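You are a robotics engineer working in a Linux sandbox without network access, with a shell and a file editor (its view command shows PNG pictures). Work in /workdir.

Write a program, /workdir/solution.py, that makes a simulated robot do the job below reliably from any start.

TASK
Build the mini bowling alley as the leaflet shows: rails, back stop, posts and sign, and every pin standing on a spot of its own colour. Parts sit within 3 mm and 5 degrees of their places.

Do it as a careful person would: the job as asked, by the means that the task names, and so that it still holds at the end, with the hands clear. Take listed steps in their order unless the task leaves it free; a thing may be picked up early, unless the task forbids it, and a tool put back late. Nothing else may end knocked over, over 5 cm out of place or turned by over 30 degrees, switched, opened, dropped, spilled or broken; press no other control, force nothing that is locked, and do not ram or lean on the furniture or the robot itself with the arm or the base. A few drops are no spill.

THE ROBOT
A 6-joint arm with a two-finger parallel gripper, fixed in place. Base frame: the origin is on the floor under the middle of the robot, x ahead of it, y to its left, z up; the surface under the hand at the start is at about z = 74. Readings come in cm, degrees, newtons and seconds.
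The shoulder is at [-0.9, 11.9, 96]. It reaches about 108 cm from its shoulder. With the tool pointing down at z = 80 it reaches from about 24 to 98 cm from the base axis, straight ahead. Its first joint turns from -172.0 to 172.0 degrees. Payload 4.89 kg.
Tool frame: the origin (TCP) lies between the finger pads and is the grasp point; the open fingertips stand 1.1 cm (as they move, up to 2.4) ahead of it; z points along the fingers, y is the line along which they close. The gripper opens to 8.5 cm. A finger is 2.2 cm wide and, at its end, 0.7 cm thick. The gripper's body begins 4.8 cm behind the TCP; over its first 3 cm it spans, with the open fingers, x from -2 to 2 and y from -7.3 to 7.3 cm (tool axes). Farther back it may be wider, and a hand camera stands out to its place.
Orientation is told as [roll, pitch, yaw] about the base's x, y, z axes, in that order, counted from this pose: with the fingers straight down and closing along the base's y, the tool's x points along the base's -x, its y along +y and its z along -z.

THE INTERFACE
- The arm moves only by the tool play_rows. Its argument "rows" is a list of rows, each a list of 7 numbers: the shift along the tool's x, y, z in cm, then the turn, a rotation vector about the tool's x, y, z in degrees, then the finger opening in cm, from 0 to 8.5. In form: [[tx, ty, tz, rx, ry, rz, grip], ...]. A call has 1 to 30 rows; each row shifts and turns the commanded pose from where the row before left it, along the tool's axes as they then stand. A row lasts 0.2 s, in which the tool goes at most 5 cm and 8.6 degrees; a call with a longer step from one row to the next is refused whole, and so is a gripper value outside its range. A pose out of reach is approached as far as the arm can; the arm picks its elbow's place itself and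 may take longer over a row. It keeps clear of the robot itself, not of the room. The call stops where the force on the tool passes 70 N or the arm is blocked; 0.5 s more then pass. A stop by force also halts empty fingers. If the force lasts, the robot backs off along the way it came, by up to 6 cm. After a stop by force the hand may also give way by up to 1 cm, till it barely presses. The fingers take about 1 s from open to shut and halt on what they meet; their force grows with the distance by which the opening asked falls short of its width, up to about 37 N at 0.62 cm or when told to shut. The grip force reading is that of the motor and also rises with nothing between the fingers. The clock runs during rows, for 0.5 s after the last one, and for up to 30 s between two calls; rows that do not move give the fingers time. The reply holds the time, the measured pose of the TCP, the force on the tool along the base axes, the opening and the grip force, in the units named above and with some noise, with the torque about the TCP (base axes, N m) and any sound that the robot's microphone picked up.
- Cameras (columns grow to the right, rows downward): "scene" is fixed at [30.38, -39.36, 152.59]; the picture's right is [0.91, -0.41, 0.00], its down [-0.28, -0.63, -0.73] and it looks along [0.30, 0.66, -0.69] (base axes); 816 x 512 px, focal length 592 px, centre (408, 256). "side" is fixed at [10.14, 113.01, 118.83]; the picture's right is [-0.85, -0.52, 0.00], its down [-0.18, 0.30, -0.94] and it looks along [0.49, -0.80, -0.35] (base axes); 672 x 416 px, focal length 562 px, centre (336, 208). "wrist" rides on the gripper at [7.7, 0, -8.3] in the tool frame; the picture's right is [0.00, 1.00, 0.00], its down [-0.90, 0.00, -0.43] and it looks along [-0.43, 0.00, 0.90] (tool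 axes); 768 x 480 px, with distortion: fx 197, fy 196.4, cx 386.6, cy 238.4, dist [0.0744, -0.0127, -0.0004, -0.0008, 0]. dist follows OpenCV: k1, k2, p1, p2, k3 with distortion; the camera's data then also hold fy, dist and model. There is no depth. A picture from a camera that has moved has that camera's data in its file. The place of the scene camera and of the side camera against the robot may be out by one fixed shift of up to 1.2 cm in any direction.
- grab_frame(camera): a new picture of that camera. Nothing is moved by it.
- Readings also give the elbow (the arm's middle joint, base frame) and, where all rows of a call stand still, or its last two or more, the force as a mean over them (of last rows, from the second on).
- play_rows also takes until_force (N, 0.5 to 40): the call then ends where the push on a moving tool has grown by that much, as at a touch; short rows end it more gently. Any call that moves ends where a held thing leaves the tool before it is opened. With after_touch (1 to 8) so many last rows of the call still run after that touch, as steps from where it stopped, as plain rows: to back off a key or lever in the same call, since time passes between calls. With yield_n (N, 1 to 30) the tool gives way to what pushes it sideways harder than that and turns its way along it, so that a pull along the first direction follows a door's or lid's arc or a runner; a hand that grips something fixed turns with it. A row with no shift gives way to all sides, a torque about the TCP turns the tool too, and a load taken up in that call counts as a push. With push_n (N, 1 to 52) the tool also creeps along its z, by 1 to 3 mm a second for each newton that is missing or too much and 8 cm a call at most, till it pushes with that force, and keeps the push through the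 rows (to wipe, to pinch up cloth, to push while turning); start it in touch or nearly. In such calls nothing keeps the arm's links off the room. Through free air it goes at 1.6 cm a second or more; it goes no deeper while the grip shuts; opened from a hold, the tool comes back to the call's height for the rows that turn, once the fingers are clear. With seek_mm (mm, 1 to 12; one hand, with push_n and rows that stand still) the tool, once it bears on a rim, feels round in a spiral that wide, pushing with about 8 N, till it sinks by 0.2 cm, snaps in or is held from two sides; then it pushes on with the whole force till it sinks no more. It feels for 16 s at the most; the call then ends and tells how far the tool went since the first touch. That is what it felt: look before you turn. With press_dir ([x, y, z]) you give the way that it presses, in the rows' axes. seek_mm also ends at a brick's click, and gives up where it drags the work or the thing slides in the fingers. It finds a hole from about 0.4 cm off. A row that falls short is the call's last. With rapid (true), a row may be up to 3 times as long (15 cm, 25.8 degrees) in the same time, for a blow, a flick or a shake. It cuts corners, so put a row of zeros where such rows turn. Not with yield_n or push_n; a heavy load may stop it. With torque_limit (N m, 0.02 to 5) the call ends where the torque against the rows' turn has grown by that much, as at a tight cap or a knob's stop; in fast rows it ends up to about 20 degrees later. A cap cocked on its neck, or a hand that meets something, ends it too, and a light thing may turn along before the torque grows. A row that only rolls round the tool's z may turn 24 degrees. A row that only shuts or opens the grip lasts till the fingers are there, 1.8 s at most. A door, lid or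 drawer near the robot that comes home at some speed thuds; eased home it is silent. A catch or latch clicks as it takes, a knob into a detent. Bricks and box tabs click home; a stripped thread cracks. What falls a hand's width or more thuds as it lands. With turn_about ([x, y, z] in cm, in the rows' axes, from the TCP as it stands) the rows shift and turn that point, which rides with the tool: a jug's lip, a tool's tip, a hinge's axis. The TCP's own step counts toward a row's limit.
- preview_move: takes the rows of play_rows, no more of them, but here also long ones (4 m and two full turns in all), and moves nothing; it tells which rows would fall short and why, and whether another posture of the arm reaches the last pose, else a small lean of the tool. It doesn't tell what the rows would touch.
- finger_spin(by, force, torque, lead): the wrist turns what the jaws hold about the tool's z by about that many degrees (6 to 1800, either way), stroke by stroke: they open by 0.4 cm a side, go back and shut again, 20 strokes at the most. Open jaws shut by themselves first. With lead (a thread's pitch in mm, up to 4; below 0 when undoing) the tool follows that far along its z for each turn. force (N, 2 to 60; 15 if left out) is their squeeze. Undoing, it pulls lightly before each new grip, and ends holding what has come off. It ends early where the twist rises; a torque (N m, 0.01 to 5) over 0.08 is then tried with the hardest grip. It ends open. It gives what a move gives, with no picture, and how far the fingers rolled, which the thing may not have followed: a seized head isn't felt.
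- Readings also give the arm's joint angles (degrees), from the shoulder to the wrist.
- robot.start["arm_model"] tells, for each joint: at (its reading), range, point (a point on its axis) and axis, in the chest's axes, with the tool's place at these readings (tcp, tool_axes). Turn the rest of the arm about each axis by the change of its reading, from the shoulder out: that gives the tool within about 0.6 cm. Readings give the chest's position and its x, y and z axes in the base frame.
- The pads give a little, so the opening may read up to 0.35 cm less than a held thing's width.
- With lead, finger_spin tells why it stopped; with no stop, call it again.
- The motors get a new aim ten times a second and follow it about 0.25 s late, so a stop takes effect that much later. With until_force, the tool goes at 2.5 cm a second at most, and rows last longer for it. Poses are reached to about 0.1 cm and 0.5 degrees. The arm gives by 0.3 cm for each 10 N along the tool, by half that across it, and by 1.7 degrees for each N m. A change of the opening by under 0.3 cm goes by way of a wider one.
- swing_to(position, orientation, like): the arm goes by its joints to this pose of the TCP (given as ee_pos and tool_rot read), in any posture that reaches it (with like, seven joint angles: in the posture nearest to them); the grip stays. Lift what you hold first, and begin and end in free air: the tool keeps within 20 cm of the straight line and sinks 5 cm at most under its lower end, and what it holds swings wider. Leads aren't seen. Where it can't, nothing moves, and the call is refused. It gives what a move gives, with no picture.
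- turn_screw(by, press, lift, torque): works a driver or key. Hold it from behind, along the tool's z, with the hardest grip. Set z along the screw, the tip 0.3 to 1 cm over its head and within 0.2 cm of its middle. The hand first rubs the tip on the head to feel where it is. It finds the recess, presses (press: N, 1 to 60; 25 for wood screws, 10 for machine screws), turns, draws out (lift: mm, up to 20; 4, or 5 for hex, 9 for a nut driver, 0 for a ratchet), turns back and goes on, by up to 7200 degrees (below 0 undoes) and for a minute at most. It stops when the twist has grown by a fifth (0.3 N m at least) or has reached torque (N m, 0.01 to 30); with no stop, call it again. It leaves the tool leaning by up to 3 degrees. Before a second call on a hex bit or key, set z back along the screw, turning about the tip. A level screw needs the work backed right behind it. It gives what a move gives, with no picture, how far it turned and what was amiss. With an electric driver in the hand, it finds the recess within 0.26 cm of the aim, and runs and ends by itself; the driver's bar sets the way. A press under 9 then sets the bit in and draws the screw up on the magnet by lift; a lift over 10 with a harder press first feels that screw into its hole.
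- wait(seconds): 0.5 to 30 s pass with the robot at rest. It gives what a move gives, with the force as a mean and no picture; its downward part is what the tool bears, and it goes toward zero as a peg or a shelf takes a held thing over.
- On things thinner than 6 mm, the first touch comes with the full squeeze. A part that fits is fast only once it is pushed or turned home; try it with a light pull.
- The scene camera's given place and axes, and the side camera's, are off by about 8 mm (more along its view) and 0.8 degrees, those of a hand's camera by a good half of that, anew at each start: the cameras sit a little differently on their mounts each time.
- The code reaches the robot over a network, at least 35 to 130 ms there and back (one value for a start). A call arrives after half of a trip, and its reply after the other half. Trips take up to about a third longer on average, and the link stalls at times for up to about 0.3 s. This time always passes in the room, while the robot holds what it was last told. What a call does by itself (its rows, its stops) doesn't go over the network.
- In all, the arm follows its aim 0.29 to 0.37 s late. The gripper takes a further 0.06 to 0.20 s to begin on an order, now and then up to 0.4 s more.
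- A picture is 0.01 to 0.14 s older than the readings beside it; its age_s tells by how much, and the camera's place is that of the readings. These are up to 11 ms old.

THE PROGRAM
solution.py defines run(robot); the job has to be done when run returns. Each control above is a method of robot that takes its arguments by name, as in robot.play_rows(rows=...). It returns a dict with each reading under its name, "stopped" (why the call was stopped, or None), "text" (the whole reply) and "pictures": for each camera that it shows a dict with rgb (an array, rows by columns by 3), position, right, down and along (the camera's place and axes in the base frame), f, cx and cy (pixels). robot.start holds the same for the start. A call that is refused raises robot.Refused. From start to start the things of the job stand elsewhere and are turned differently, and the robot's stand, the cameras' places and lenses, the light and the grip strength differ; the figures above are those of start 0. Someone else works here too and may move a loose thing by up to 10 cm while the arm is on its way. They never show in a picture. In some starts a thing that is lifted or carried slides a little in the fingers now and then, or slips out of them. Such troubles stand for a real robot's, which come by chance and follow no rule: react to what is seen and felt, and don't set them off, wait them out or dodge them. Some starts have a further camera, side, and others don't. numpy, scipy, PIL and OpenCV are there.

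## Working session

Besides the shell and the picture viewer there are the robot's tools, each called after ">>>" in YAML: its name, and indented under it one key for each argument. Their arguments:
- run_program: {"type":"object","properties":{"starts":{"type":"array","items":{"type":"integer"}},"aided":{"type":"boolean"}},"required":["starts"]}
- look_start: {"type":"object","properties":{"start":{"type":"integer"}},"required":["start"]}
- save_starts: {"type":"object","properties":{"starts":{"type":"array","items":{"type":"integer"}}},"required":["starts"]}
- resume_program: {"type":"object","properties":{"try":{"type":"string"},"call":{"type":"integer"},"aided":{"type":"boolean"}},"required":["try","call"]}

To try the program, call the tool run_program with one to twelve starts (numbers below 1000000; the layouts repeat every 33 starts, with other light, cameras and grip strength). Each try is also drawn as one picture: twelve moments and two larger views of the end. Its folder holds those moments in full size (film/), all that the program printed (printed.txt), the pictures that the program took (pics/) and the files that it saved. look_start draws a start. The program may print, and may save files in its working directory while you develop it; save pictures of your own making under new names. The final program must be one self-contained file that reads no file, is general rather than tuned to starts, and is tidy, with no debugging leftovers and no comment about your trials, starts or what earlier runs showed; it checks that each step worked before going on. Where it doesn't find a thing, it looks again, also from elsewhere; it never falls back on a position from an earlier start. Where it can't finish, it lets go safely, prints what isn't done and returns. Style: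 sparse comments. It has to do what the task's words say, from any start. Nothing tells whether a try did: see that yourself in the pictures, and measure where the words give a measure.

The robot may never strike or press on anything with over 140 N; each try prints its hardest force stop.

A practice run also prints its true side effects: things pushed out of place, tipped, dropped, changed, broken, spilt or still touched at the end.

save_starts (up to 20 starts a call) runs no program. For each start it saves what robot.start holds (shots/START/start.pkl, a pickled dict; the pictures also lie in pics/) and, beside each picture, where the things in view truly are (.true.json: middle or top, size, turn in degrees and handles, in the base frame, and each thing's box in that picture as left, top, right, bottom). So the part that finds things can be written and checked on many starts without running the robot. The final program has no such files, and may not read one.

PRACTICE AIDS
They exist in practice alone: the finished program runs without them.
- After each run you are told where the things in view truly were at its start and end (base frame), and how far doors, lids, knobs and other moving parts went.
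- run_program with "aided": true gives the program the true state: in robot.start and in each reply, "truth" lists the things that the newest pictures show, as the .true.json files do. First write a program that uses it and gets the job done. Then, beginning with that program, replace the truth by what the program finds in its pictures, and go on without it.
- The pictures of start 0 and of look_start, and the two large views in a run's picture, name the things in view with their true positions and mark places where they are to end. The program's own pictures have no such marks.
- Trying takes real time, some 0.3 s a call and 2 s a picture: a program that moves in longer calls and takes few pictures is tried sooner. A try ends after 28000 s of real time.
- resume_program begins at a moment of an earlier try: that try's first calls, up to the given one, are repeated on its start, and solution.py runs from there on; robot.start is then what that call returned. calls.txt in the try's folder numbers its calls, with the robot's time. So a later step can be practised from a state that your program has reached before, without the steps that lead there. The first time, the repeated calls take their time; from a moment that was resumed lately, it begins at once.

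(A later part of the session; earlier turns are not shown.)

```bash
cd /workdir && cat p/70_job.py
```

```text
# ---------------------------------------------------------------- the job

class Place:
    def __init__(self, name, kind, at, yaw=0):
        self.name, self.kind, self.pose = name, kind, Pose(at, turn(yaw * Z))


Pick = namedtuple('Pick', 'room tool back opening grip hold')
SIDES = ((-1, 'left'), (1, 'right'))
RAIL_PLACES = [Place(f'{name} rail', RAIL, (side * GROOVE_X, GROOVE_MIDDLE, -GROOVE_DEPTH), 90) for side, name in SIDES]
BACK_PLACE = Place('back stop', BACK_STOP, (0, SLOT_Y, 0))
POST_PLACES = [Place(f'{name} post', POST, (side * HOLE_X, HOLE_Y, 0)) for side, name in SIDES]
SIGN_PLACE = Place('sign', SIGN, (0, HOLE_Y, POST.length - SLEEVE_DEPTH))
PIN_PLACES = [Place(f'{colour} pin on spot {i + 1}', PINS[colour], SPOTS[i]) for i, colour in enumerate(SPOT_COLOURS)]
STAGES = [RAIL_PLACES, [BACK_PLACE], POST_PLACES, [SIGN_PLACE], PIN_PLACES[:7], PIN_PLACES[7:]]
PLACES = sum(STAGES, [])
ON_LANE = [(0, 11, 0), (-4.5, 16, 0), (4.5, 16, 0), (-4.5, 7, 0), (4.5, 7, 0)]
ON_MAT = [(x, y, MAT - TABLE - LANE_RISE) for y in (27, 33) for x in (-7, 0, 7, 14)]
# Where a panel that fell flat is laid so that a finger gets under its top edge: on the rear block, or on the rails' slopes.
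PROPS = {RAIL: [Pose((-8.4 * side, -3.3, 1.75), axes(side * X, Y - 0.087 * Z)) for side in (-1, 1)],
         BACK_STOP: [Pose((0.9, 3.25, 2.5), axes(0.31 * Z - Y, side * X)) for side in (-1, 1)]}


class Job(Room):
    def build(self):
        self.find_lane()
        for _ in range(4):
            before = self.empty(PLACES)
            for stage in STAGES:
                self.work_on(stage)
            stuck = self.empty(PLACES) == before
            self.inspect()
            if stuck or not self.empty(PLACES):
                break

    def empty(self, places):
        return [place for place in places if not any(thing.place is place for thing in self.things)]

    def loose(self, kind):
        return [thing for thing in self.things if thing.kind is kind and not thing.place]

    def work_on(self, stage):
        kind = stage[0].kind
        supports = {BACK_STOP: RAIL_PLACES, SIGN: POST_PLACES}.get(kind, [])
        step = self.set_post if kind is POST else self.set_pin if isinstance(kind, Rod) else self.set_panel
        setbacks, upset = 0, False
        if stage is STAGES[4] and self.empty(stage):
            self.look_at_lane()
        for _ in range(12 + 5 * len(stage)):
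            if not self.empty(stage) or self.empty(supports) or setbacks > 6 + len(stage):
                break
            try:
                if upset:
                    self.look_again(kind, setbacks)
                if upset and kind in (RAIL, BACK_STOP):
                    self.check_rails()
                if self.empty(supports):
                    self.work_on(supports)
                elif self.empty(stage):
                    step(self.empty(stage))
                upset = False
            except SETBACKS as trouble:
                print(f'{kind.name if len(stage) < 3 else "pin"}: {trouble}')
                setbacks, upset = setbacks + 1, True
                self.let_go()

    # ---- looking

    def find_lane(self):
        """Finds the lane, fits the camera's place on the hand to it, and surveys the table."""
        middle = np.r_[self.kin.base[:2] + [25, 0], TABLE + LANE_RISE]
        views = [View(picture) for picture in self.arm.robot.start['pictures'].values()]
        score, lane = max((search_lane(view, middle, 90, 0.6) for view in views), key=lambda found: found[0])
        for direction in (0, 35, 70, -35, -70):
            if score > 0.42:
                break
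            point = np.r_[self.kin.base[:2], middle[2]] + 58 * heading(direction)
            for view in self.pictures([(point + 38 * Z, point)]):
                score, lane = search_lane(view, point, 60, 0.5)
        if score <= 0.42:
            raise Trouble('the lane is not in sight')
        views, lanes = [], []
        for facing, back, height, lean in ((0, 0, 24, 0), (-85, 7, 21, 22), (-85, -5, 21, -18), (0, 7, 21, 22),
                                           (85, -5, 21, -18), (85, 7, 21, 22)):
            hub = lane.at(SPOTS.mean(0))
            ahead = heading(bearing(self.outward(hub)) + facing)
            R = turn(lean * np.cross(ahead, Z)) @ axes(-Z, -ahead)
            tool = Pose(hub + height * Z - back * ahead - R @ self.arm.mount.p, R)
            if self.kin.spare(tool.p, R) > 0:
                self.travel(tool)
                view = self.arm.picture()
                score, found = search_lane(view, hub, 16, 0.25)
                if score > 0.42:
                    lane = found
                    views.append(view)
                    lanes.append(lane)
        self.calibrate(views, lanes)
        self.go(self.arm.aim.moved((TABLE + 22 - self.arm.aim.p[2]) * Z))
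        survey = self.sweep(0)
        self.calibrate(views + survey, [self.lane] * len(views + survey))
        leaflet = find_leaflet(survey)
        if leaflet:
            self.fence_off(survey, *leaflet)
        self.take_stock(survey)
        if len(self.things) < len(PLACES):
            self.search_table(1)

    def calibrate(self, views, lanes):
        fitted = views and calibrate(views, lanes, self.arm.mount)
        if not fitted:
            raise Trouble('the spots could not be measured')
        self.arm.mount, self.lane = fitted

    def sweep(self, variant):
        """Pictures of all the table round the lane; each variant takes them from other places."""
        columns = np.array([-8, 4, 16]) + (0, -6, 5)[variant % 3]
        rows = np.arange(-48, 53, 14) + 7 * (variant % 2)
        rows = rows if self.lane.local(self.arm.aim.p)[1] < 0 else rows[::-1]
        points = self.lane.at([(x, y, 0) for i, y in enumerate(rows) for x in columns[::1 if i % 2 else -1]])
        facings = bearing(self.lane.y) + np.array([0, 180])
        return self.pictures([(point + 28 * Z, point) for point in points], facings=facings, leans=(0,)) \
            if variant == 0 else self.pictures([(point + 30 * Z, point) for point in points])

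    def take_stock(self, views, upset=False):
        """Finds anew all that is not yet in its place. What does not show is kept where it was last seen."""
        known = [thing for thing in self.things if not thing.place and thing.kind not in PINS.values()]
        self.things = update_pins(views, self.lane, self.lane, TABLE_PATCH,
                                  [thing for thing in self.things if thing.place or thing.kind in PINS.values()])
        self.judge_pins()
        speckle = self.empty(RAIL_PLACES + [BACK_PLACE]) and Volume(views, View.speckle, self.lane, TABLE_PATCH)
        for places in filter(None, map(self.empty, STAGES[:2])):
            kind = places[0].kind
            wanted = kind, len(places), self.things + [thing for thing in known if thing.kind is not kind]
            self.things += find_fallen(views, speckle, self.lane, *wanted) if upset else find_standing(speckle, *wanted)
        del speckle
        if self.empty([SIGN_PLACE]):
            self.things += find_sign(views, self.lane, TABLE_PATCH)
        wood = Volume(views, lambda view: paint(view.chroma, 'wood'), self.lane, TABLE_PATCH)
        self.things += find_posts(views, wood, self.lane, len(self.empty(POST_PLACES)), self.things, self.fixtures)
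        for places in filter(None, map(self.empty, STAGES[:4])):
            kind = places[0].kind
            kept = [thing for thing in known if thing.kind is kind and not (kind is POST and has_gone(views, thing))]
            self.things += distinct(kept, len(places) - len(self.loose(kind)), self.things)
        if not self.empty(RAIL_PLACES):
            solids = [solid for thing in self.things for solid in thing.kind.solids(thing.pose)]
            self.racks = find_racks(wood, self.furniture + solids)

    def look_again(self, kind, setbacks):
        if kind in PINS.values():
            self.look_at_pins(np.r_[self.arm.aim.p[:2], TABLE + 4])
            if self.racks and sum(thing.kind in PINS.values() for thing in self.things) == len(SPOTS):
                return
        self.search_table(setbacks)

    def search_table(self, first):
        for variant in (first, first + 1):
            views = self.sweep(variant)
            self.follow_lane(views)
            self.take_stock(views, upset=True)
            if len(self.things) >= len(PLACES):
                break

    def look_at_lane(self):
        hub = self.lane.at(SPOTS.mean(0))
        for eye in ((0, 6, 24), (0, 14, 26), (-6, 8, 30)):
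            if self.follow_lane(self.pictures([(hub + self.lane.R @ eye, hub)])):
                return

    def look_at_pins(self, point):
        views = self.look_round(point)
        if views:
            self.follow_lane(views)
            self.things = update_pins(views, self.lane, Pose(point), (50, 50), self.things)
            self.judge_pins()

    def judge_pins(self):
        for pin in self.things:
            if pin.kind in PINS.values():
                foot = self.lane.local(pin.pose.p)
                leeway = 0.23 if pin.place else 0.18
                homes = [place for place in PIN_PLACES if place.kind is pin.kind and norm((foot - place.pose.p)[:2]) < leeway]
                pin.place = homes[0] if homes and angle_between(pin.pose.z, Z) < 4 else None

    def look_at_panel(self, panel):
        """Measures a panel from places straight over its top edge. Returns whether it showed there."""
        kind, views, taken = panel.kind, [], 0
        if askew(panel.pose):
            views = self.look_round(panel.middle, 4, 21)
            self.follow_lane(views)
            panel.pose, support = kind.fit_face(views, panel.pose) if views else (panel.pose, 0)
            if askew(panel.pose) or support < FACE_PROOF:
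                return support > FACE_PROOF
            panel.pose, views = kind.levelled(panel.pose), []
        for i, height in enumerate(np.repeat(np.arange(11 + kind.half / 2.4, 32, 3), 2)):
            below = panel.pose.at(kind.top(kind.holds[0] / 3) + (4.5 if i % 2 else -4.5) * X)
            facings = bearing(panel.pose.y) + np.add.outer([0, 180], [0, 15, -15]).ravel()
            ends = panel.pose.at(kind.top(kind.ends + [-1, 1]))
            for view in self.pictures([(below + height * Z, ends)], facings=facings, leans=(0, 15), pulls=(0,)):
                self.follow_lane([view])
                taken, pose = taken + 1, kind.line_up(view, panel.pose, (1.0, 0.5))
                if pose:
                    panel.pose = pose
                    views += [view] if abs(pose.local(view.pose.p)[1]) < 0.9 else []
            pose = len(views) > 1 and kind.locate(views, panel.pose)
            if pose:
                panel.pose = pose
                return True
            if taken - len(views) > 2:
                break
        return False

    def look_at_post(self, post):
        fallen = post.pose.z[2] < 0.99
        views = self.look_round(post.middle, 3 + 2 * fallen)
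        if not fallen:
            post.pose = Pose(post.middle) @ Pose(-POST.balls()[:, :3].mean(0))
        post.pose, support = POST.fit_fallen(views, post.pose) if fallen else fit_at_rest(views, post)
        post.rechecked = True
        if support < (0.45 if fallen else 0.2) or has_gone(views, post):
            self.things.remove(post)
            raise Trouble('it does not show where it was')
        if not post.upright:
            ends = []
            for post.pose in (post.pose, post.pose @ Pose(POST.length * Z, turn(180 * X))):
                rooms = [pick.room for pick in self.rod_picks(post) if pick.grip.z[2] < -0.4]
                ends.append((max(rooms, default=-np.inf), post.pose))
            post.pose = max(ends, key=lambda end: end[0])[1]

    def look_at_load(self):
        """Measures how the held thing sits in the fingers, and returns its pose."""
        view = self.arm.picture()
        self.follow_lane([view])
        pose = self.held.kind.locate_held(view, self.load, self.grip.at(PAD), self.first_sight)
        if pose:
            self.grip = pose.inverse() @ self.arm.pose
        return self.load

    @property
    def load(self):
        return self.arm.pose @ self.grip.inverse()

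    def check_rails(self):
        """Takes a rail as not done if a mishap has knocked it. One that a loose part rests on cannot be judged."""
        for rail in [thing for thing in self.things if thing.place in RAIL_PLACES]:
            if self.vacant(rail, [rail.place.pose]) and not (self.look_at_panel(rail) and self.seated(rail, rail.place)):
                rail.place = None

    def inspect(self):
        """Takes as not done whatever has left its place. The back stop tells of the rails, and the sign of the posts."""
        for panel in [thing for thing in self.things if thing.place in (BACK_PLACE, SIGN_PLACE)]:
            pose = panel.pose
            if not self.look_at_panel(panel):
                panel.pose = pose
            elif not self.seated(panel, panel.place):
                panel.place = None
        self.look_at_pins(self.lane.at(SPOTS.mean(0) + 3 * Y + 4 * Z))

    # ---- taking and letting go

    def take(self, thing, tool, back, gauge, lift, grazing=False, rise=0 * Z):
        """Goes in from `back` beside this pose of the tool, grips the thing where it is `gauge` thick, and lifts it."""
        opening, self.gauge = self.arm.grip, gauge
        self.travel(tool.moved(back))
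        reached = self.arm.move(tool, step=0.5, force=6)
        if grazing and norm(self.arm.pose.p - tool.p) < 0.5:
            if reached:
                self.arm.move(tool @ Pose(0.3 * Z), step=0.2, force=4)
            reached = self.arm.move(self.arm.aim @ Pose(0.12 * Z))
        if reached:
            met = thing.pose.inverse() @ self.arm.pose
            self.arm.hand(0)
            if norm(rise) > 0.1:
                self.arm.move(self.arm.aim.moved(rise), step=0.8)
        if not reached or not self.gripping:
            self.misses.append(tool)
            self.arm.hand(opening)
            self.go(self.arm.aim.moved(back))
            raise Trouble('it was not between the fingers' if reached else 'the hand met something on its way in')
        meant = thing.pose.inverse() @ tool
        self.held, self.origin, thing.place = thing, self.arm.aim, None
        self.grip = Pose(met.p - meant.y * meant.local(met.p)[1], meant.R @ turn(rotvec_of(meant.R.T @ met.R) * Y))
        self.first_sight = self.arm.picture(), self.load
        if lift:
            self.go(self.arm.aim.moved(lift * Z), step=1.2)

    @property
    def gripping(self):
        return abs(self.arm.opening - self.gauge) < 0.36

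    def lower(self, goal, force, gentle=1.0):
        """Lowers the load till it bears, slowly over the last stretch. Returns how far above the goal it stopped."""
        if self.arm.aim.p[2] < goal.p[2] + gentle or self.arm.move(goal.moved(gentle * Z), step=0.5, force=force):
            self.arm.move(goal.moved(-0.5 * Z), step=0.2, force=force)
< truncated lines 296-427 >
...e @ place.pose).local(panel.pose.at(ends))
        return (found if panel.kind is RAIL else found[np.argsort(found[:, 0])]) - ends

    def seat(self, target, engaged):
        """Lets the held panel down into its place, and leaves it standing true there."""
        kind = self.held.kind
        load, shift, slack = self.load if engaged else self.look_at_load(), 0.0, kind.slack[2]
        for attempt in range(7):
            height = (self.lane @ target).local(load.p)[2] if engaged else kind.travel + 0.7
            goal = self.lane @ target @ Pose(shift * X) @ self.grip
            self.go(goal.moved(height * Z))
            self.lower(goal, kind.push * (1 + 0.7 * engaged), gentle=kind.travel + 0.4)
            load = self.look_at_load()
            if (self.lane @ target).local(load.at(self.grip.p * X))[2] > slack + 0.08 and kind is not BACK_STOP:
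                self.arm.feel_for_gap(10, 4)
                load = self.look_at_load()
            foot = (self.lane @ target).local(load.at([-kind.half * X, kind.half * X]))
            along, _, height = foot.mean(0)
            if height < slack and (foot[:, 2].max() < slack + 0.2 or attempt > 1 or kind is SIGN):
                self.go(self.lane @ target @ Pose([np.clip(along, -0.1, 0.1) * (kind is RAIL), 0, height]) @ self.grip)
                return
            engaged = kind is BACK_STOP and height < 2.0
            if not engaged:
                self.go(self.arm.aim.moved((kind.travel + 0.7 - foot[:, 2].min()) * Z))
                riding = foot[0, 2] - foot[1, 2]
                if abs(riding) > 0.4 and kind is RAIL:
                    shift += 0.15 * np.sign(riding)
                else:
                    shift = 0.12 * (attempt // 2 + 1) * (-1) ** attempt
        raise Trouble('it does not go in')

    # ---- posts and pins

    def rod_pick(self, rod, frames, hold, tilt, margin):
        """The best way to take a rod in any of these frames about its axis, with the fingers this much wider than it."""
        opening, options = rod.kind.width(hold) + margin, []
        for frame in frames:
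            tool = frame @ rod.kind.grip(hold, tilt)
            lowest = tool.at(grid([-1.1, 1.1], [-opening / 2 - 0.7, opening / 2 + 0.7], [2.4]))[..., 2].min()
            up = Z if rod.upright else frame.x / frame.x[2]
            options += [(frame, tool.moved(max(rod.floor + rod.kind.radius / 5 - lowest, 0) * up))] * int(tool.z[2] < -0.6)
        if not options:
            return Pick(-np.inf, *[None] * 5)
        frames, tools = zip(*options)
        backs = [tool.z * max(TABLE + 12 - tool.p[2], 5) / tool.z[2] for tool in tools]
        turning = np.array([self.kin.between(self.arm.aim, tool, 1)[2] for tool in tools])
        rooms = self.rate(tools, backs, opening, rod.floor - 1, rod) - 0.3 * (1.8 - margin)
        i = np.argmax(np.minimum(rooms, 1.2) - turning / 1000)
        return Pick(rooms[i], tools[i], backs[i], opening, frames[i].inverse() @ tools[i], hold)

    def rod_picks(self, rod):
        """The best way to take a rod for each place on it and each tilt of the hand from its axis."""
        level, picks = rod.pose if rod.upright else Pose(rod.pose.p, axes(rod.pose.z, Z)), []
        if rod.upright:
            holds, tilts = rod.kind.holds[:1], (0, 15, 30, 45)
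            manners = [(margin, range(0, 360, 15)) for margin in (1.8, 0.6)]
        else:
            holds, tilts = rod.kind.holds, (0, 20, 32, 45, 55, 65, 90, 115, 130, 138, 160)
            manners = [(1.8, (0, 180)), (0.6, (0, 180))] + [(0.55, (roll, -roll, 180 + roll, 180 - roll)) for roll in (14, 27)]
        for hold, tilt in itertools.product(holds, dict.fromkeys(side * tilt for tilt in tilts for side in (1, -1))):
            found = []
            for margin, rolls in manners:
                found.append(self.rod_pick(rod, [level @ Pose(R=turn(roll * Z)) for roll in rolls], hold, tilt, margin))
                if found[-1].room > (0.7 if len(found) == 1 else 0.1):
                    break
            picks.append(max(found, key=lambda pick: pick.room))
            if tilt == 0 and picks[-1].room > 0.9:
                break
        return [pick for pick in picks if pick.room > -np.inf]

    def plan_rod(self, rod, picks, poses, least):
        """The best way to bring a rod to one of these poses with that much room, as (merit, rod, pick, pose), or None."""
        poses, plans = self.free(rod, poses), []
        for pick in picks:
            by_head = pick.hold > rod.kind.length / 2
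            fitting = [pose for pose in poses if (pose @ pick.grip).z[2] < -0.4 and (by_head or pose.z[2] < 0.5)]
            if pick.room >= least and fitting:
                self.held = rod
                room, pose = self.best_setting(fitting, pick.grip, 4, rod.kind.width(pick.hold) + 1.7)
                self.held = None
                if room >= max(least, 0.2):
                    merit = min(pick.room, 1.2) + min(room, 1.2) - angle_between(pick.grip.z, -Z) / 60 + by_head
                    plans.append((merit, rod, pick, pose))
        return max(plans, key=lambda plan: plan[0], default=None)

    def free(self, rod, poses):
        others = [thing for thing in self.things if thing is not rod]
        return [pose for pose in poses if not any(Thing(rod.kind, pose).touches(other) for other in others)]

    def standing(self, at):
        return [self.lane @ Pose(at, turn(yaw * Z)) for yaw in range(0, 360, 15)]

    def lying(self, rod):
        """Free poses in which a rod could be laid down and then be stood up."""
        kind, poses = rod.kind, []
        for places in (ON_LANE[:3], ON_MAT[4:7]):
            for at, yaw in itertools.product([] if poses else places, (90, 135, 45)):
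                foot = at - kind.length / 2 * heading(yaw) + kind.radius * Z
                both = self.free(rod, [self.lane @ Pose(foot, axes(heading(yaw), up * Z)) for up in (1, -1)])
                if both and any(pick.room > 0.4 and pick.hold == kind.holds[0] and pick.grip.z[2] < -0.4
                                for pick in self.rod_picks(Thing(kind, both[0]))):
                    poses += both
        return poses

    def choose_move(self, places):
        """Plans a rod's move to its place, else to where it can be taken better, else that of one in its way.

        A pin that lies among the spots comes first.
        """
        wanted = [rod for kind in dict.fromkeys(place.kind for place in places) for rod in self.loose(kind)]
        if not wanted:
            raise Trouble('not found')
        strays = [rod for kind in PINS.values() for rod in self.loose(kind) if not rod.upright and on_deck(self.lane, rod)]
        wanted, picks = strays if strays and wanted[0].kind is not POST else wanted, {}

        def best(rods, poses, least):
            picks.update({rod: self.rod_picks(rod) for rod in rods if rod not in picks})
            plans = [self.plan_rod(rod, picks[rod], poses(rod), least) for rod in rods]
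            return max(filter(None, plans), key=lambda plan: plan[0], default=None)

        def park(rods, least, places):
            rods = [rod for rod in rods if rod.moves < 4]
            for at in places:
                plan = best(rods, lambda rod: self.standing(at), least)
                if plan:
                    return plan
            return best([rod for rod in rods if not rod.upright], self.lying, least)

        blockers = [thing for thing in self.things if isinstance(thing.kind, Rod) and thing not in wanted
                    and (thing.kind is not POST or not thing.place)
                    and any(norm(thing.middle - rod.middle) < 11 for rod in wanted)]
        blockers.sort(key=lambda thing: min(norm(thing.middle - rod.middle) for rod in wanted))
        for least in (0.4, 0.0, -0.5):
            for kind in dict.fromkeys(rod.kind for rod in wanted):
                rods = [rod for rod in wanted if rod.kind is kind]
                for place in places:
                    plan = place.kind is kind and best(rods, lambda rod: self.standing(place.pose.p), least)
                    if plan:
                        return plan[1:], place
                plan = park(rods, least, ON_LANE)
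                if plan:
                    return plan[1:], None
            for thing in blockers:
                plan = (not thing.place or least < 0.4) and park([thing], least, ON_MAT + ON_LANE)
                if plan:
                    return plan[1:], None
        raise Trouble('no room for the hand')

    def take_rod(self, rod, pick, lift):
        """Checks from close by that the rod and its neighbours are as expected, and takes it."""
        tool, back, self.arm.grip = pick.tool, pick.back, pick.opening
        self.travel(tool.moved(back))
        view = self.arm.picture()
        pose, support = fit_at_rest([view], rod)
        near = [thing for thing in self.things if thing.kind in PINS.values() and norm(thing.middle - rod.middle) < 16]
        doubt = support < rod.kind.proof or norm(pose.p - rod.pose.p) > 0.9
        changed = doubt or any(has_gone([view], thing, 0.25) for thing in near)
        if doubt and has_gone([view], rod) or changed and not rod.rechecked:
            rod.rechecked = True
            raise Trouble('things are not as last seen')
        if doubt:
            pose = rod.pose
        elif rod.upright and rod.kind is not POST and not rod.kind.fit_top([view], pose)[1]:
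            across = unit(np.cross(pose.p - view.pose.p, Z))
            pose = rod.pose.moved(across * (across @ (pose.p - rod.pose.p)))
        tool = tool.moved(pose.at(pick.hold * Z) - rod.pose.at(pick.hold * Z))
        rod.pose = Pose(pose.p, axes(pose.z, np.cross(pose.z, tool.y)))
        rod.moves += 1
        tool = Pose(rod.pose.at(rod.pose.local(tool.p) * [1, 0, 1]), turn(swing(tool.y, -rod.pose.y)) @ tool.R)
        self.take(rod, tool, back, rod.kind.width(pick.hold), lift)

    def put_rod(self, pose):
        """Stands or lays the held rod down, after a look at how it sits in the fingers."""
        rod, grip = self.held, self.grip
        target = self.lane.inverse() @ pose
        self.travel((pose @ grip).moved(10 * Z))
        self.look_at_load()
        if angle_between(grip.z, self.grip.z) > 5:
            # Other pins behind it can mislead, so a second view has to agree.
            turned, self.grip = self.grip, grip
            self.travel(self.arm.aim.moved(4 * Z + 3 * self.arm.aim.y))
            self.look_at_load()
            if angle_between(turned.z, self.grip.z) > 5:
                self.grip = grip
            else:
                target = self.other_setting(target)
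        pose = self.lane @ target
        goal = pose @ self.grip
        self.travel(goal.moved(3 * Z))
        for attempt in range(5):
            short = self.lower(goal, 4, gentle=2.3)
            if not self.arm.stopped:
                self.lower(goal.moved(-1.5 * Z), 4)
            if short > 2:
                raise Trouble('something is in its way')
            if norm((self.load.p - pose.p)[:2]) < 0.11 or attempt == 4:
                break
            self.go(goal.moved((short + 0.8) * Z))
        self.release(-5 * self.arm.aim.z)
        rod.pose, rod.rechecked = pose, False

    def other_setting(self, target):
        """A pose in the lane's frame, at the same place or else a free one, that suits how the rod now sits in the fingers."""
        for at in [target.p] * int(target.z[2] > 0.9) + ON_LANE + ON_MAT + [None]:
            poses = self.lying(self.held) if at is None else self.free(self.held, self.standing(at))
            poses = [pose for pose in poses if (pose @ self.grip).z[2] < -0.4]
            room, pose = self.best_setting(poses, self.grip, 4, self.gauge + 1.7) if poses else (0, None)
            if room > 0.2:
                return self.lane.inverse() @ pose
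        raise Trouble('it has turned in the fingers')

    def set_pin(self, places):
        (pin, pick, pose), place = self.choose_move(places)
        self.take_rod(pin, pick, lift=5)
        self.put_rod(pose)
        view = self.arm.picture()
        pose, support = fit_at_rest([view], pin, leeway=0.01)
        if support > pin.kind.proof:
            pin.pose = pose
            self.judge_pins()
        if pin.place is not place or support <= pin.kind.proof:
            self.look_at_pins(pin.middle)

    def set_post(self, places):
        for post, place in itertools.product(self.loose(POST), places):
            if post.upright and norm(self.lane.local(post.pose.p) - place.pose.p) < 0.5:
                post.place = place
                return
        for post in self.loose(POST):
            if not post.rechecked:
                self.look_at_post(post)
        (post, pick, pose), place = self.choose_move(places)
        self.take_rod(post, pick, lift=6)
        if not place:
            return self.put_rod(pose)
        # From the lane's side, the camera sees the post's foot against the mat.
        facing = max((self.lane @ Pose(place.pose.p, turn(yaw * Z)) for yaw in (90, -90)),
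                     key=lambda pose: (pose @ self.grip).x @ self.lane.y)
        if self.best_setting([facing], self.grip, HOLE_DEPTH + 5, self.gauge + 1.7)[0] > 0.5:
            pose = facing
        target = self.lane.inverse() @ pose
        for shifts in HOLE_SEARCH:
            self.travel((self.lane @ target @ self.grip).moved((HOLE_DEPTH + 5) * Z))
            self.look_at_load()
            for shift in shifts:
                goal = self.lane @ target @ Pose((*shift, 0)) @ self.grip
                if self.arm.aim.p[2] < goal.p[2] + HOLE_DEPTH + 3:
                    self.go(goal.moved((HOLE_DEPTH + 0.6) * Z))
                short = self.lower(goal.moved((HOLE_DEPTH - 0.8) * Z), 4, gentle=1.4) - 0.8
                if short < -0.6:
                    self.lower(goal, 10)
                    self.release(7 * Z)
                    post.pose = self.lane @ place.pose
                    if has_gone([self.arm.picture()], post):
                        raise Trouble('it does not stand in its hole')
                    post.place = place
                    return
                self.go(self.arm.aim.moved((0.6 - min(short, 0)) * Z))
                if short > 0.35:
                    self.grip = self.grip.moved(short * Z)
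                    break
        raise Trouble('it does not go into its hole')


HOLE_SEARCH = [[(0, 0), (0, 0), (0, 0)], [(0, 0), (0.15, 0), (-0.15, 0)],
               [(0, 0), (0.15, 0.1), (-0.15, -0.1), (0.3, 0), (-0.3, 0), (-0.15, 0.1), (0.15, -0.1)],
               [(x, y) for x in (0, 0.2, -0.2, 0.4, -0.4, 0.6, -0.6) for y in (0, 0.17, -0.17)]]


def run(robot):
    job = Job(robot)
    try:
        job.build()
    except (*SETBACKS, robot.Refused) as trouble:
        print(f'Stopped: {trouble}')
    job.let_go()
    undone = [place.name for place in job.empty(PLACES)]
    print('Not done: ' + ', '.join(undone) if undone else 'The bowling alley is built.')
```

```bash
cd /workdir && cat p/60_room.py; cat build.py; ls runs | tail -8
```

```text
# ---------------------------------------------------------------- getting about

class Room:
    """Knows what stands on the table, and takes the hand about without touching it."""

    def __init__(self, robot):
        self.arm = Arm(robot)
        self.kin = self.arm.kin
        self.lane, self.things, self.fixtures, self.racks, self.misses = None, [], [], [], []
        self.held = self.grip = self.gauge = self.origin = self.first_sight = None

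    def fence_off(self, views, leaflet, half):
        """Keeps the hand off the leaflet, its stand, and the wall and the sill behind them."""
        level = Pose(leaflet.p, axes(Z, leaflet.x))
        low, high = (find_stand_end(views, level, side * half) for side in (-1, 1))
        self.fixtures = [Solid(leaflet, (-half, 0, 6), (half, 25, 40)), Solid(level, (low, 3, 0), (high, 30, STAND_HEIGHT)),
                         Solid(level, (-200, 24, 0), (200, 99, 99)), Solid(level, (-200, 21, 28), (200, 99, 99))]

    @property
    def furniture(self):
        return self.fixtures + [Solid(self.lane, *box) for box in LANE_BOXES if self.lane]

    def floor_under(self, point):
        x, y, _ = self.lane.local(point)
        return MAT if MAT_SPAN[0] < x < MAT_SPAN[1] and abs(y) < MAT_SPAN[2] else TABLE

    def clearance(self, p, R, opening, floor, target=None):
        """The least gap, at each of these poses of the tool, between the hand with its load and all else.

        The fingers may touch the target, and they alone may come down to a floor below the mat. A load that is held
        deep enough to slide is given more room underneath.
        """
        balls = hand = hand_balls(opening)
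        if self.held:
            load = self.held.kind.balls()
            balls = np.r_[hand, np.c_[self.grip.local(load[:, :3]), load[:, 3]]]
        points = np.concatenate([p[..., None, :] + balls[:, :3] @ np.swapaxes(R, -1, -2), self.kin.solve(p, R)[3]], -2)
        gaps = points[..., 2] - max(floor, MAT)
        gaps[..., :FINGER_BALLS] = points[..., :FINGER_BALLS, 2] - floor
        if self.held and not isinstance(self.held.kind, Pin):
            points[..., len(hand):len(balls), 2] -= 2.0
        solids = [(solid, 0) for solid in self.furniture + self.racks]
        for thing in self.things:
            if thing is not self.held:
                solids += [(solid, FINGER_BALLS * (thing is target)) for solid in thing.kind.solids(thing.pose)]
        for solid, first in solids:
            if solid.distance(p).min() < 32:
                gaps[..., first:] = np.minimum(gaps[..., first:], solid.distance(points[..., first:, :]))
        return (gaps - np.r_[balls[:, 3], 6, 6, 6]).min(-1)

    def rate(self, tools, backs, opening, floor=MAT, target=None):
        """How much room the hand has on its straight way in to each pose, from `back` beside it; -inf out of reach."""
        p, R = np.array([tool.p for tool in tools]), np.array([tool.R for tool in tools])
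        p = p[:, None] + np.reshape(backs, (-1, 1, 3)) * np.array([0, 0.12, 0.3, 0.6, 1])[:, None]
        R = np.broadcast_to(R[:, None], p.shape + (3,))
        rooms = np.full(len(p), -np.inf)
        within = self.kin.spare(p, R).min(1) > 0.3
        if within.any():
            rooms[within] = self.clearance(p[within], R[within], opening, floor, target).min(1)
        return rooms

    def ways(self, start, goal):
        yield [goal]
        for pull, rise in itertools.product((0, 8, 18), (0, 5, 11, 20)):
            height = max(start.p[2], goal.p[2]) + rise
            yield [end.moved((height - end.p[2]) * Z - pull * self.outward(end.p)) for end in (start, goal)] + [goal]

    def outward(self, point):
        return unit((point - self.kin.base) * [1, 1, 0])

    def travel(self, goal):
        start, options = self.arm.aim, []
        opening = self.arm.opening if self.held else max(self.arm.opening, self.arm.grip)
        for way in self.ways(start, goal):
            legs = [self.kin.between(a, b, int(norm(b.p - a.p) / 1.5 + self.kin.between(a, b, 1)[2] / 5) + 1)
                    for a, b in zip([start] + way, way)]
            p, R = np.concatenate([[start.p]] + [leg[0] for leg in legs]), np.concatenate([[start.R]] + [leg[1] for leg in legs])
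            if self.kin.spare(p, R)[1:].min() < -0.5:
                continue
            gaps = self.clearance(p, R, opening, TABLE + 5)
            wanted = np.minimum(gaps[0] + 0.08 * norm(p - start.p), gaps[-1] + 0.08 * norm(p - goal.p))
            options.append(((gaps - np.minimum(wanted, 1.8)).min(), way))
            if options[-1][0] > -0.15:
                break
        shortfall, way = max(options, key=lambda option: option[0], default=(-np.inf, None))
        if shortfall < -1.2:
            raise Trouble('no free way for the hand')
        self.go(*way, step=3.0 if self.held else 4.5)

    def go(self, *goals, step=2.0):
        if not self.arm.move(*goals, step=step):
            raise Trouble(f'a move was stopped: {self.arm.stopped}')

    def station(self, eye, points, facings=np.arange(0, 360, 30), leans=(0, 20, 40), pulls=np.arange(0, 33, 3)):
        """A pose of the tool that puts the camera at or near `eye` with these points in the open, or None."""
        mount, out = self.arm.mount, self.outward(eye)
        turns = [turn(lean * np.cross(out, Z)) @ axes(-Z, -heading(facing)) for lean in leans for facing in facings]
        wide, tall = (1.0, 0.4) if np.ndim(points) == 1 else (1.55, 0.55)
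        for pull in pulls:
            tools = [Pose(eye - pull * out - R @ mount.p, R) for R in turns]
            sights = np.array([(tool @ mount).local(np.atleast_2d(points)) for tool in tools])
            across, down = sights[..., :2].T / np.maximum(sights[..., 2].T, 1e-3)
            fine = ((np.abs(across) < wide) & (np.abs(down + 0.4) < tall)).all(0)
            fine &= self.rate(tools, 0 * Z, self.arm.grip, TABLE + 5) > 1.5
            if fine.any():
                return min(itertools.compress(tools, fine),
                           key=lambda tool: self.kin.between(self.arm.aim, tool, 1)[2] + 4 * angle_between(tool.z, -Z))

    def pictures(self, sights, **options):
        """Views from as many of these (eye, point) pairs as can be reached."""
        views = []
        for eye, point in sights:
            tool = self.station(eye, point, **options)
            if tool:
                self.travel(tool)
                views.append(self.arm.picture())
        return views

    def look_round(self, point, count=4, height=24):
        first = bearing(self.arm.aim.p - point)
        return self.pictures([(point + 10 * heading(first + 360 * i / count) + height * Z, point) for i in range(count)])

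    def follow_lane(self, views):
        """Takes up any shift of the board, which lies loose, with all that is built on it."""
        hub = self.lane.at(SPOTS.mean(0))
        covered = [i for i, spot in enumerate(self.lane.at(SPOTS)) if any(norm(thing.pose.p - spot) < 2 for thing in self.things)]
        views = sorted((view for view in views if norm(view.pose.p - hub) < 42), key=lambda view: norm(view.pose.p - hub))
        lane = track_lane(views, self.lane, covered)
        for view in views[:2]:
            if not lane and len(covered) < 5:
                score, guess = search_lane(view, hub, 22, 0.3)
                lane = score > 0.3 and track_lane(views, guess, covered)
        noise = 1 + len(covered) / 4
        if lane and (norm(lane.at(SPOTS) - self.lane.at(SPOTS)).max() > 0.08 * noise
                     or angle_between(lane.x, self.lane.x) > 0.3 * noise):
            for thing in self.things:
                if thing.place:
                    thing.pose = lane @ self.lane.inverse() @ thing.pose
            self.lane = lane
        return bool(lane)
import glob,sys
dev=len(sys.argv)>1
parts=sorted(glob.glob('/workdir/p/[0-9]*.py'))
src=''.join(open(f).read() for f in parts)
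open('/workdir/core.py','w').write(src)
if dev: src+=''.join('\n\n'+open(f'/workdir/dev/{n}.py').read() for n in sys.argv[1:])
open('/workdir/solution.py','w').write(src)
print(len(src.splitlines()),'lines', 'DEV' if dev else 'FINAL')
049_start2001
049_start3026
050_start215
050_start218
050_start223
051_start190
051_start256
051_start289
```

```bash
cd /workdir && sed -n 290,432p p/70_job.py
```

```text
        return abs(self.arm.opening - self.gauge) < 0.36

    def lower(self, goal, force, gentle=1.0):
        """Lowers the load till it bears, slowly over the last stretch. Returns how far above the goal it stopped."""
        if self.arm.aim.p[2] < goal.p[2] + gentle or self.arm.move(goal.moved(gentle * Z), step=0.5, force=force):
            self.arm.move(goal.moved(-0.5 * Z), step=0.2, force=force)
        if not self.gripping:
            raise Trouble('it slipped out')
        return self.arm.pose.p[2] - goal.p[2]

    def release(self, back, margin=1.7):
        thing, self.held = self.held, None
        thing.pose = self.load
        self.arm.hand(min(self.gauge + margin, 8.5))
        self.arm.move(self.arm.aim.moved(back), step=1.5)

    def let_go(self):
        """Puts back what the hand still holds, and draws the hand clear."""
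        self.arm.play(np.zeros((2, 6)))
        if self.held and self.gripping:
            try:
                self.go(self.arm.aim.moved(4 * Z))
                self.travel(self.origin.moved(6 * Z))
                self.lower(self.origin, 6)
            except Trouble:
                self.arm.move(self.arm.aim.moved(-20 * Z), force=5)
            self.release(-4 * self.arm.aim.z)
        elif self.held:
            self.things.remove(self.held)
            self.held = None
        self.arm.move(self.arm.aim.moved(max(TABLE + 14 - self.arm.aim.p[2], 0) * Z), force=10)

    def best_setting(self, poses, grip, rise, opening):
        """Of these poses for a thing, the one that leaves the hand most room, as (room, pose)."""
        held, self.held = self.held, None
        others, self.things = self.things, [thing for thing in self.things if thing is not held]
        tools = [pose @ grip for pose in poses]
        rooms = np.minimum(self.rate(tools, rise * Z, opening), self.rate(tools, [-5 * tool.z for tool in tools], opening))
        self.held, self.things = held, others
        turning = [self.kin.between(self.arm.aim, tool, 1)[2] for tool in tools]
        best = np.argmax(np.minimum(rooms, 1.2) - np.array(turning) / 1000)
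        return rooms[best], poses[best]

    # ---- rails, back stop and sign

    def vacant(self, panel, poses):
        """Those of these poses in the lane's frame at which no other loose thing is in the panel's way."""
        loose = [thing for thing in self.things if not thing.place and thing is not panel]
        return [pose for pose in poses if not any(map(Thing(panel.kind, self.lane @ pose).touches, loose))]

    def rate_grip(self, panel, pose, grip):
        entry = pose @ grip.entry
        floor = self.floor_under(entry.at(PAD * 2.4 + grip.opening / 2 * np.sign(-entry.y[2]) * Y))
        room = self.rate([entry], -4.5 * entry.z, grip.opening, floor, panel)[0] + 0.4 * grip.across
        missed = sum(norm(miss.p - entry.p) < 1.2 for miss in self.misses)
        return min(room, 0.8) + grip.liking - 0.2 * missed if room > -0.5 else -np.inf

    def plan_panel(self, panel, place):
        """The best way to move a panel to its place or onto a prop, as (merit, grip, its next pose in the lane's frame)."""
        kind, options, props = panel.kind, [(-np.inf, None, None)], []
        grips = kind.grips(panel.pose)
        homes = [place.pose @ Pose(R=turn(yaw * Z)) for yaw in ((0,) if kind is RAIL else (0, 180))]
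        homes = [(0, home) for home in self.vacant(panel, homes)]
        for prop in self.vacant(panel, PROPS.get(kind, [])):
            if grips[0].across and prop.y[2] * panel.pose.y[2] > 0:
                pose = self.lane @ prop
                props.append((max(self.rate_grip(panel, pose, grip) for grip in kind.grips(pose) if not grip.across), prop))
        for grip in grips:
            taking = self.rate_grip(panel, panel.pose, grip)
            for later, target in [] if taking == -np.inf else props if grip.across and kind in PROPS else homes:
                goal = self.lane @ target @ grip.tool
                opening = min(grip.gauge + 1.5, 8.5)
                room = self.rate([goal, goal], [6 * Z, -5 * goal.z], opening, TABLE, panel).min() + 0.6 * grip.across
                turning = self.kin.between(panel.pose @ grip.entry, goal, 1)[2]
                if room > -0.5:
                    options.append((taking + min(room - 0.8, 0) + min(later, 0) - turning / 2000, grip, target))
        return max(options, key=lambda option: option[0])

    def set_panel(self, places):
        """One move toward filling these places: checks a panel that was just set, sets it true, or fetches one."""
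        kind = places[0].kind
        pairs = [(panel, place) for place in places for panel in self.loose(kind)]
        near = [pair for pair in pairs if norm(self.offset(*pair).mean(0)) < 2.5 and not askew(pair[0].pose)]
        if not pairs:
            raise Trouble('not found')
        panel, place = near[0] if near else max(pairs[:len(self.loose(kind))],
                                                key=lambda pair: self.plan_panel(*pair)[0] + 2 * askew(pair[0].pose))
        if not self.look_at_panel(panel):
            self.things.remove(panel)
            raise Trouble('it does not show where it was')
        fallen, off = askew(panel.pose), self.offset(panel, place)
        if not fallen and self.seated(panel, place):
            panel.place = place
            return
        engaged = not fallen and np.abs(off[:, :2]).max() < 1.0 and off[:, 2].max() < kind.travel - 0.35
        _, grip, target = self.plan_panel(panel, place)
        if not grip:
            raise Trouble('no room for the hand')
        if engaged:
            goal = self.lane @ target
            panel.pose = goal @ Pose(goal.local(panel.pose.p) * [1, 0, 1])
        entry, rise, interim = panel.pose @ grip.entry, panel.pose.R @ grip.rise, grip.across and kind in PROPS
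        panel.pose, self.arm.grip = entry @ grip.tool.inverse(), grip.opening
        self.take(panel, entry, -4 * entry.z, grip.gauge, lift=0 if engaged else 6, grazing=interim, rise=rise)
        if interim:
            return self.lay_down(target)
        if fallen and not grip.across:
            self.square_up()
        if not engaged:
            self.travel((self.lane @ target @ self.grip).moved((kind.travel + 3.6) * Z))
        self.seat(target, engaged)
        self.release(-5 * self.arm.aim.z)

    def lay_down(self, target):
        panel, goal = self.held, self.lane @ target @ self.grip
        self.travel(goal.moved(4 * Z))
        self.lower(goal.moved(0.4 * Z), 4)
        self.release(-5 * goal.z, margin=0.8)
        panel.pose = self.lane @ target

    def square_up(self):
        """Presses the held panel's lower edge on the lane, which sets it level in the fingers and tells how deep it sits."""
        poses = [self.lane @ Pose((x, 1.5, 0.4), turn(yaw * Z)) for x in (0, -4.5, 4.5) for yaw in (90, -90)]
        pose = self.best_setting(self.free(self.held, poses) or poses, self.grip, 4, self.gauge + 1.7)[1]
        goal = (pose @ self.grip).moved(-0.4 * Z)
        self.travel(goal.moved(4 * Z))
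        self.grip = self.grip.moved((self.lower(goal.moved(-1.5 * Z), 9, gentle=3.5) - 1.5) * Z)
        self.go(self.arm.aim.moved(3 * Z))
        self.first_sight = self.arm.picture(), self.load

    def seated(self, panel, place):
        off = self.offset(panel, place)
        return (np.abs(off.mean(0)) < panel.kind.slack).all() and (np.abs(off[:, 1:]) < (0.55, 0.45)).all()

    def offset(self, panel, place):
        """How far the ends of a panel's top edge lie from where they belong, in the place's axes."""
        ends = panel.kind.top(panel.kind.ends)
        found = (self.lane @ place.pose).local(panel.pose.at(ends))
        return (found if panel.kind is RAIL else found[np.argsort(found[:, 0])]) - ends

    def seat(self, target, engaged):
        """Lets the held panel down into its place, and leaves it standing true there."""
        kind = self.held.kind
```

```bash
cd /workdir && python build.py log trace railend
```

```text
2338 lines DEV
```

>>> run_program:
  starts: [256,200,203]
  aided: true

```text
start 256: the program ran to its end; ended at 881 s after 585 calls; force stops 0; side effects: none; picture: runs/052_start256/film.png
truly, at the start (base frame, cm): side rail middle [81.8, 21.0, 78.2], turned -90.0 degrees; side rail middle [86.0, 21.0, 78.2], turned -90.0 degrees; back stop middle [75.0, -5.5, 79.3], turned 0.0 degrees; dowel post middle [70.0, -17.5, 81.6], turned -90.0 degrees; dowel post middle [76.0, -17.5, 81.6], turned -90.0 degrees; strike sign middle [65.8, -12.6, 77.6], turned 1.0 degrees; red bottle pin middle [70.4, 47.8, 79.1], turned 10.0 degrees; yellow bottle pin middle [73.3, 61.8, 79.1], turned -107.0 degrees; yellow bottle pin middle [67.7, 56.3, 79.1], turned -91.0 degrees; green bottle pin middle [66.4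, 62.9, 79.1], turned -48.0 degrees; green bottle pin middle [92.9, 52.3, 75.5], turned 88.0 degrees; green bottle pin middle [81.7, 62.9, 79.1], turned -177.0 degrees; blue bottle pin middle [58.3, 47.7, 79.1], turned -143.0 degrees; blue bottle pin middle [72.0, 54.3, 79.1], turned -90.0 degrees; blue bottle pin middle [65.3, 71.6, 78.2], turned -25.0 degrees; blue bottle pin middle [51.7, 57.8, 75.5], turned 90.0 degrees
truly, at the end (base frame, cm): side rail middle [77.2, 21.9, 78.4], turned -90.0 degrees; side rail middle [57.6, 21.9, 78.4], turned -90.0 degrees; back stop middle [67.3, 4.3, 80.4], turned 0.0 degrees; dowel post middle [74.4, 1.1, 83.0], turned -90.0 degrees; dowel post middle [60.4, 1.1, 83.0], turned -90.0 degrees; strike sign middle [67.3, 1.0, 88.5], turned 0.0 degrees; red bottle pin middle [67.4, 19.8, 80.5], turned -35.0 degrees; yellow bottle pin middle [69.8, 15.9, 80.5], turned -45.0 degrees; yellow bottle pin middle [65.2, 15.8, 80.5], turned -106.0 degrees; green bottle pin middle [62.8, 11.9, 80.5], turned -32.0 degrees; green bottle pin middle [71.9, 11.8, 80.5], turned -5.0 degrees; green bottle pin middle [67.4, 11.9, 80.5], turned 93.0 degrees; blue bottle pin middle [69.6, 8.1, 80.5], turned -158.0 degrees; blue bottle pin middle [60.6, 8.0, 80.5], turned -165.0 degrees; blue bottle pin middle [65.3, 8.0, 80.5], turned -70.0 degrees; blue bottle pin middle [74.2, 8.2, 80.5], turned 175.0 degrees
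[c346] pin: a move was stopped: stopped in row 6: the held thing left the tool; the commanded pose is now the measured one
[c583] The bowling alley is built.
[c583] errors r0.16 r0.15 b0.14 p0.09 p0.09 s0.14 b0.16 b0.18 b0.10 b0.06 g0.19 g0.14 g0.24 y0.13 y0.12 r0.05

start 200: the program ran to its end; ended at 667 s after 425 calls; force stops 0; side effects: none; picture: runs/052_start200/film.png
truly, at the start (base frame, cm): side rail middle [71.8, 26.0, 78.2], turned -90.0 degrees; side rail middle [76.0, 26.0, 78.2], turned -90.0 degrees; back stop middle [65.0, -0.5, 79.3], turned 0.0 degrees; dowel post middle [60.0, -12.5, 81.6], turned -90.0 degrees; dowel post middle [66.0, -12.5, 81.6], turned -90.0 degrees; strike sign middle [53.6, -20.1, 75.3], turned 64.0 degrees; red bottle pin middle [61.1, 60.7, 79.1], turned 63.0 degrees; yellow bottle pin middle [84.9, 56.3, 78.2], turned -101.0 degrees; yellow bottle pin middle [39.1, 62.8, 78.2], turned 42.0 degrees; green bottle pin middle [50.3, 64.7, 79.1], turned -114.0 degrees; green bottle pin middle [47.5, 58.4, 79.1], turned 97.0 degrees; green bottle pin middle [71.0, 53.6, 79.1], turned -172.0 degrees; blue bottle pin middle [47.6, 51.4, 79.1], turned -28.0 degrees; blue bottle pin middle [54.9, 58.1, 79.1], turned 137.0 degrees; blue bottle pin middle [63.6, 54.0, 79.1], turned -68.0 degrees; blue bottle pin middle [73.0, 64.0, 79.1], turned -30.0 degrees
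truly, at the end (base frame, cm): side rail middle [47.6, 26.9, 78.4], turned -90.0 degrees; side rail middle [67.2, 26.7, 78.4], turned -90.0 degrees; back stop middle [57.2, 9.2, 80.4], turned 0.0 degrees; dowel post middle [64.2, 6.0, 83.0], turned -91.0 degrees; dowel post middle [50.2, 6.0, 83.0], turned -92.0 degrees; strike sign middle [57.2, 6.0, 88.5], turned 180.0 degrees; red bottle pin middle [57.4, 24.7, 80.5], turned 78.0 degrees; yellow bottle pin middle [59.6, 20.8, 80.5], turned -116.0 degrees; yellow bottle pin middle [55.2, 21.0, 80.5], turned -3.0 degrees; green bottle pin middle [57.4, 17.0, 80.5], turned -160.0 degrees; green bottle pin middle [52.9, 17.0, 80.5], turned 112.0 degrees; green bottle pin middle [61.9, 16.9, 80.5], turned -68.0 degrees; blue bottle pin middle [63.9, 13.0, 80.5], turned -43.0 degrees; blue bottle pin middle [50.5, 13.1, 80.5], turned 106.0 degrees; blue bottle pin middle [59.5, 13.0, 80.5], turned -68.0 degrees; blue bottle pin middle [55.1, 13.1, 80.5], turned -150.0 degrees
[c423] The bowling alley is built.
[c423] errors r0.13 r0.06 b0.07 p0.05 p0.06 s0.03 b0.06 b0.08 b0.10 b0.14 g0.11 g0.11 g0.14 y0.15 y0.10 r0.12

start 203: the program ran to its end; ended at 696 s after 441 calls; force stops 0; side effects: none; picture: runs/052_start203/film.png
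truly, at the start (base frame, cm): side rail middle [55.0, -60.7, 78.2], turned -135.0 degrees; side rail middle [58.0, -63.7, 78.2], turned -135.0 degrees; back stop middle [31.5, -74.6, 79.3], turned -45.0 degrees; dowel post middle [19.4, -79.6, 81.6], turned -135.0 degrees; dowel post middle [23.7, -83.8, 81.6], turned -135.0 degrees; strike sign middle [11.0, -87.7, 76.7], turned 162.0 degrees; red bottle pin middle [56.7, -24.5, 79.1], turned 7.0 degrees; yellow bottle pin middle [78.1, -42.9, 79.1], turned 36.0 degrees; yellow bottle pin middle [78.7, -14.8, 75.5], turned -42.0 degrees; green bottle pin middle [59.1, -2.9, 78.2], turned -170.0 degrees; green bottle pin middle [77.1, -29.4, 79.1], turned 40.0 degrees; green bottle pin middle [84.8, -33.1, 79.1], turned -165.0 degrees; blue bottle pin middle [60.9, -20.2, 79.1], turned -49.0 degrees; blue bottle pin middle [65.5, -23.6, 79.1], turned 115.0 degrees; blue bottle pin middle [73.3, -26.5, 79.1], turned -29.0 degrees; blue bottle pin middle [88.6, -24.2, 78.2], turned 78.0 degrees
truly, at the end (base frame, cm): side rail middle [38.3, -42.7, 78.4], turned -135.0 degrees; side rail middle [52.1, -56.6, 78.4], turned -135.0 degrees; back stop middle [32.7, -62.0, 80.4], turned -45.0 degrees; dowel post middle [35.3, -69.3, 83.0], turned -135.0 degrees; dowel post middle [25.4, -59.4, 83.0], turned 90.0 degrees; strike sign middle [30.3, -64.3, 88.5], turned 135.0 degrees; red bottle pin middle [43.7, -51.1, 80.5], turned 67.0 degrees; yellow bottle pin middle [39.3, -52.3, 80.5], turned -12.0 degrees; yellow bottle pin middle [42.6, -55.5, 80.5], turned 43.0 degrees; green bottle pin middle [35.0, -53.4, 80.5], turned -140.0 degrees; green bottle pin middle [41.3, -60.0, 80.5], turned 100.0 degrees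; green bottle pin middle [38.2, -56.7, 80.5], turned -165.0 degrees; blue bottle pin middle [30.6, -54.6, 80.5], turned -32.0 degrees; blue bottle pin middle [33.8, -57.8, 80.5], turned 130.0 degrees; blue bottle pin middle [40.1, -64.1, 80.5], turned -113.0 degrees; blue bottle pin middle [37.0, -60.9, 80.5], turned 75.0 degrees
[c439] The bowling alley is built.
[c439] errors r0.18 r0.17 b0.08 p0.02 p0.03 s0.07 b0.06 b0.06 b0.04 b0.06 g0.02 g0.12 g0.22 y0.07 y0.11 r0.02
```

```bash
cd /workdir; grep -H RAILEND runs/052*/trace.txt
```

```text
runs/052_start200/trace.txt:[422 c393 p126] RAILEND True True [ 0.09 -0.12 -0.03  0.08 -0.11 -0.12]
runs/052_start200/trace.txt:[425 c397 p128] RAILEND True True [ 0.09 -0.11 -0.05  0.09 -0.16 -0.02]
runs/052_start200/trace.txt:[428 c401 p130] RAILEND True True [ 0.09 -0.11 -0.04  0.09 -0.16 -0.07]
runs/052_start200/trace.txt:[431 c405 p132] RAILEND True True [ 0.08 -0.13  0.03  0.08 -0.16  0.02]
runs/052_start203/trace.txt:[432 c409 p128] RAILEND True True [ 0.14 -0.13 -0.05  0.14 -0.07 -0.03]
runs/052_start203/trace.txt:[435 c413 p130] RAILEND True True [ 0.16 -0.12  0.02  0.15 -0.07 -0.14]
runs/052_start203/trace.txt:[439 c417 p132] RAILEND True True [ 0.18 -0.13 -0.02  0.18 -0.06  0.03]
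runs/052_start203/trace.txt:[442 c421 p134] RAILEND True True [ 0.16 -0.08 -0.02  0.17 -0.03  0.09]
runs/052_start256/trace.txt:[516 c504 p166] RAILEND True True [ 0.16 -0.01  0.1   0.14 -0.08 -0.14]
runs/052_start256/trace.txt:[519 c508 p168] RAILEND True True [ 0.14  0.01  0.12  0.12 -0.03 -0.07]
runs/052_start256/trace.txt:[522 c512 p170] RAILEND True True [ 0.17  0.01  0.04  0.16 -0.06 -0.07]
runs/052_start256/trace.txt:[525 c516 p172] RAILEND True True [ 0.15 -0.01  0.1   0.13 -0.04 -0.15]
runs/052_start256/trace.txt:[557 c553 p186] RAILEND True True [ 0.15 -0.    0.07  0.14 -0.07 -0.06]
runs/052_start256/trace.txt:[560 c557 p188] RAILEND True True [ 0.14  0.02 -0.02  0.13 -0.04 -0.11]
runs/052_start256/trace.txt:[563 c561 p190] RAILEND True True [ 0.16 -0.    0.05  0.15 -0.11 -0.07]
runs/052_start256/trace.txt:[567 c565 p192] RAILEND True True [ 0.15 -0.03  0.14  0.13 -0.08 -0.13]
```

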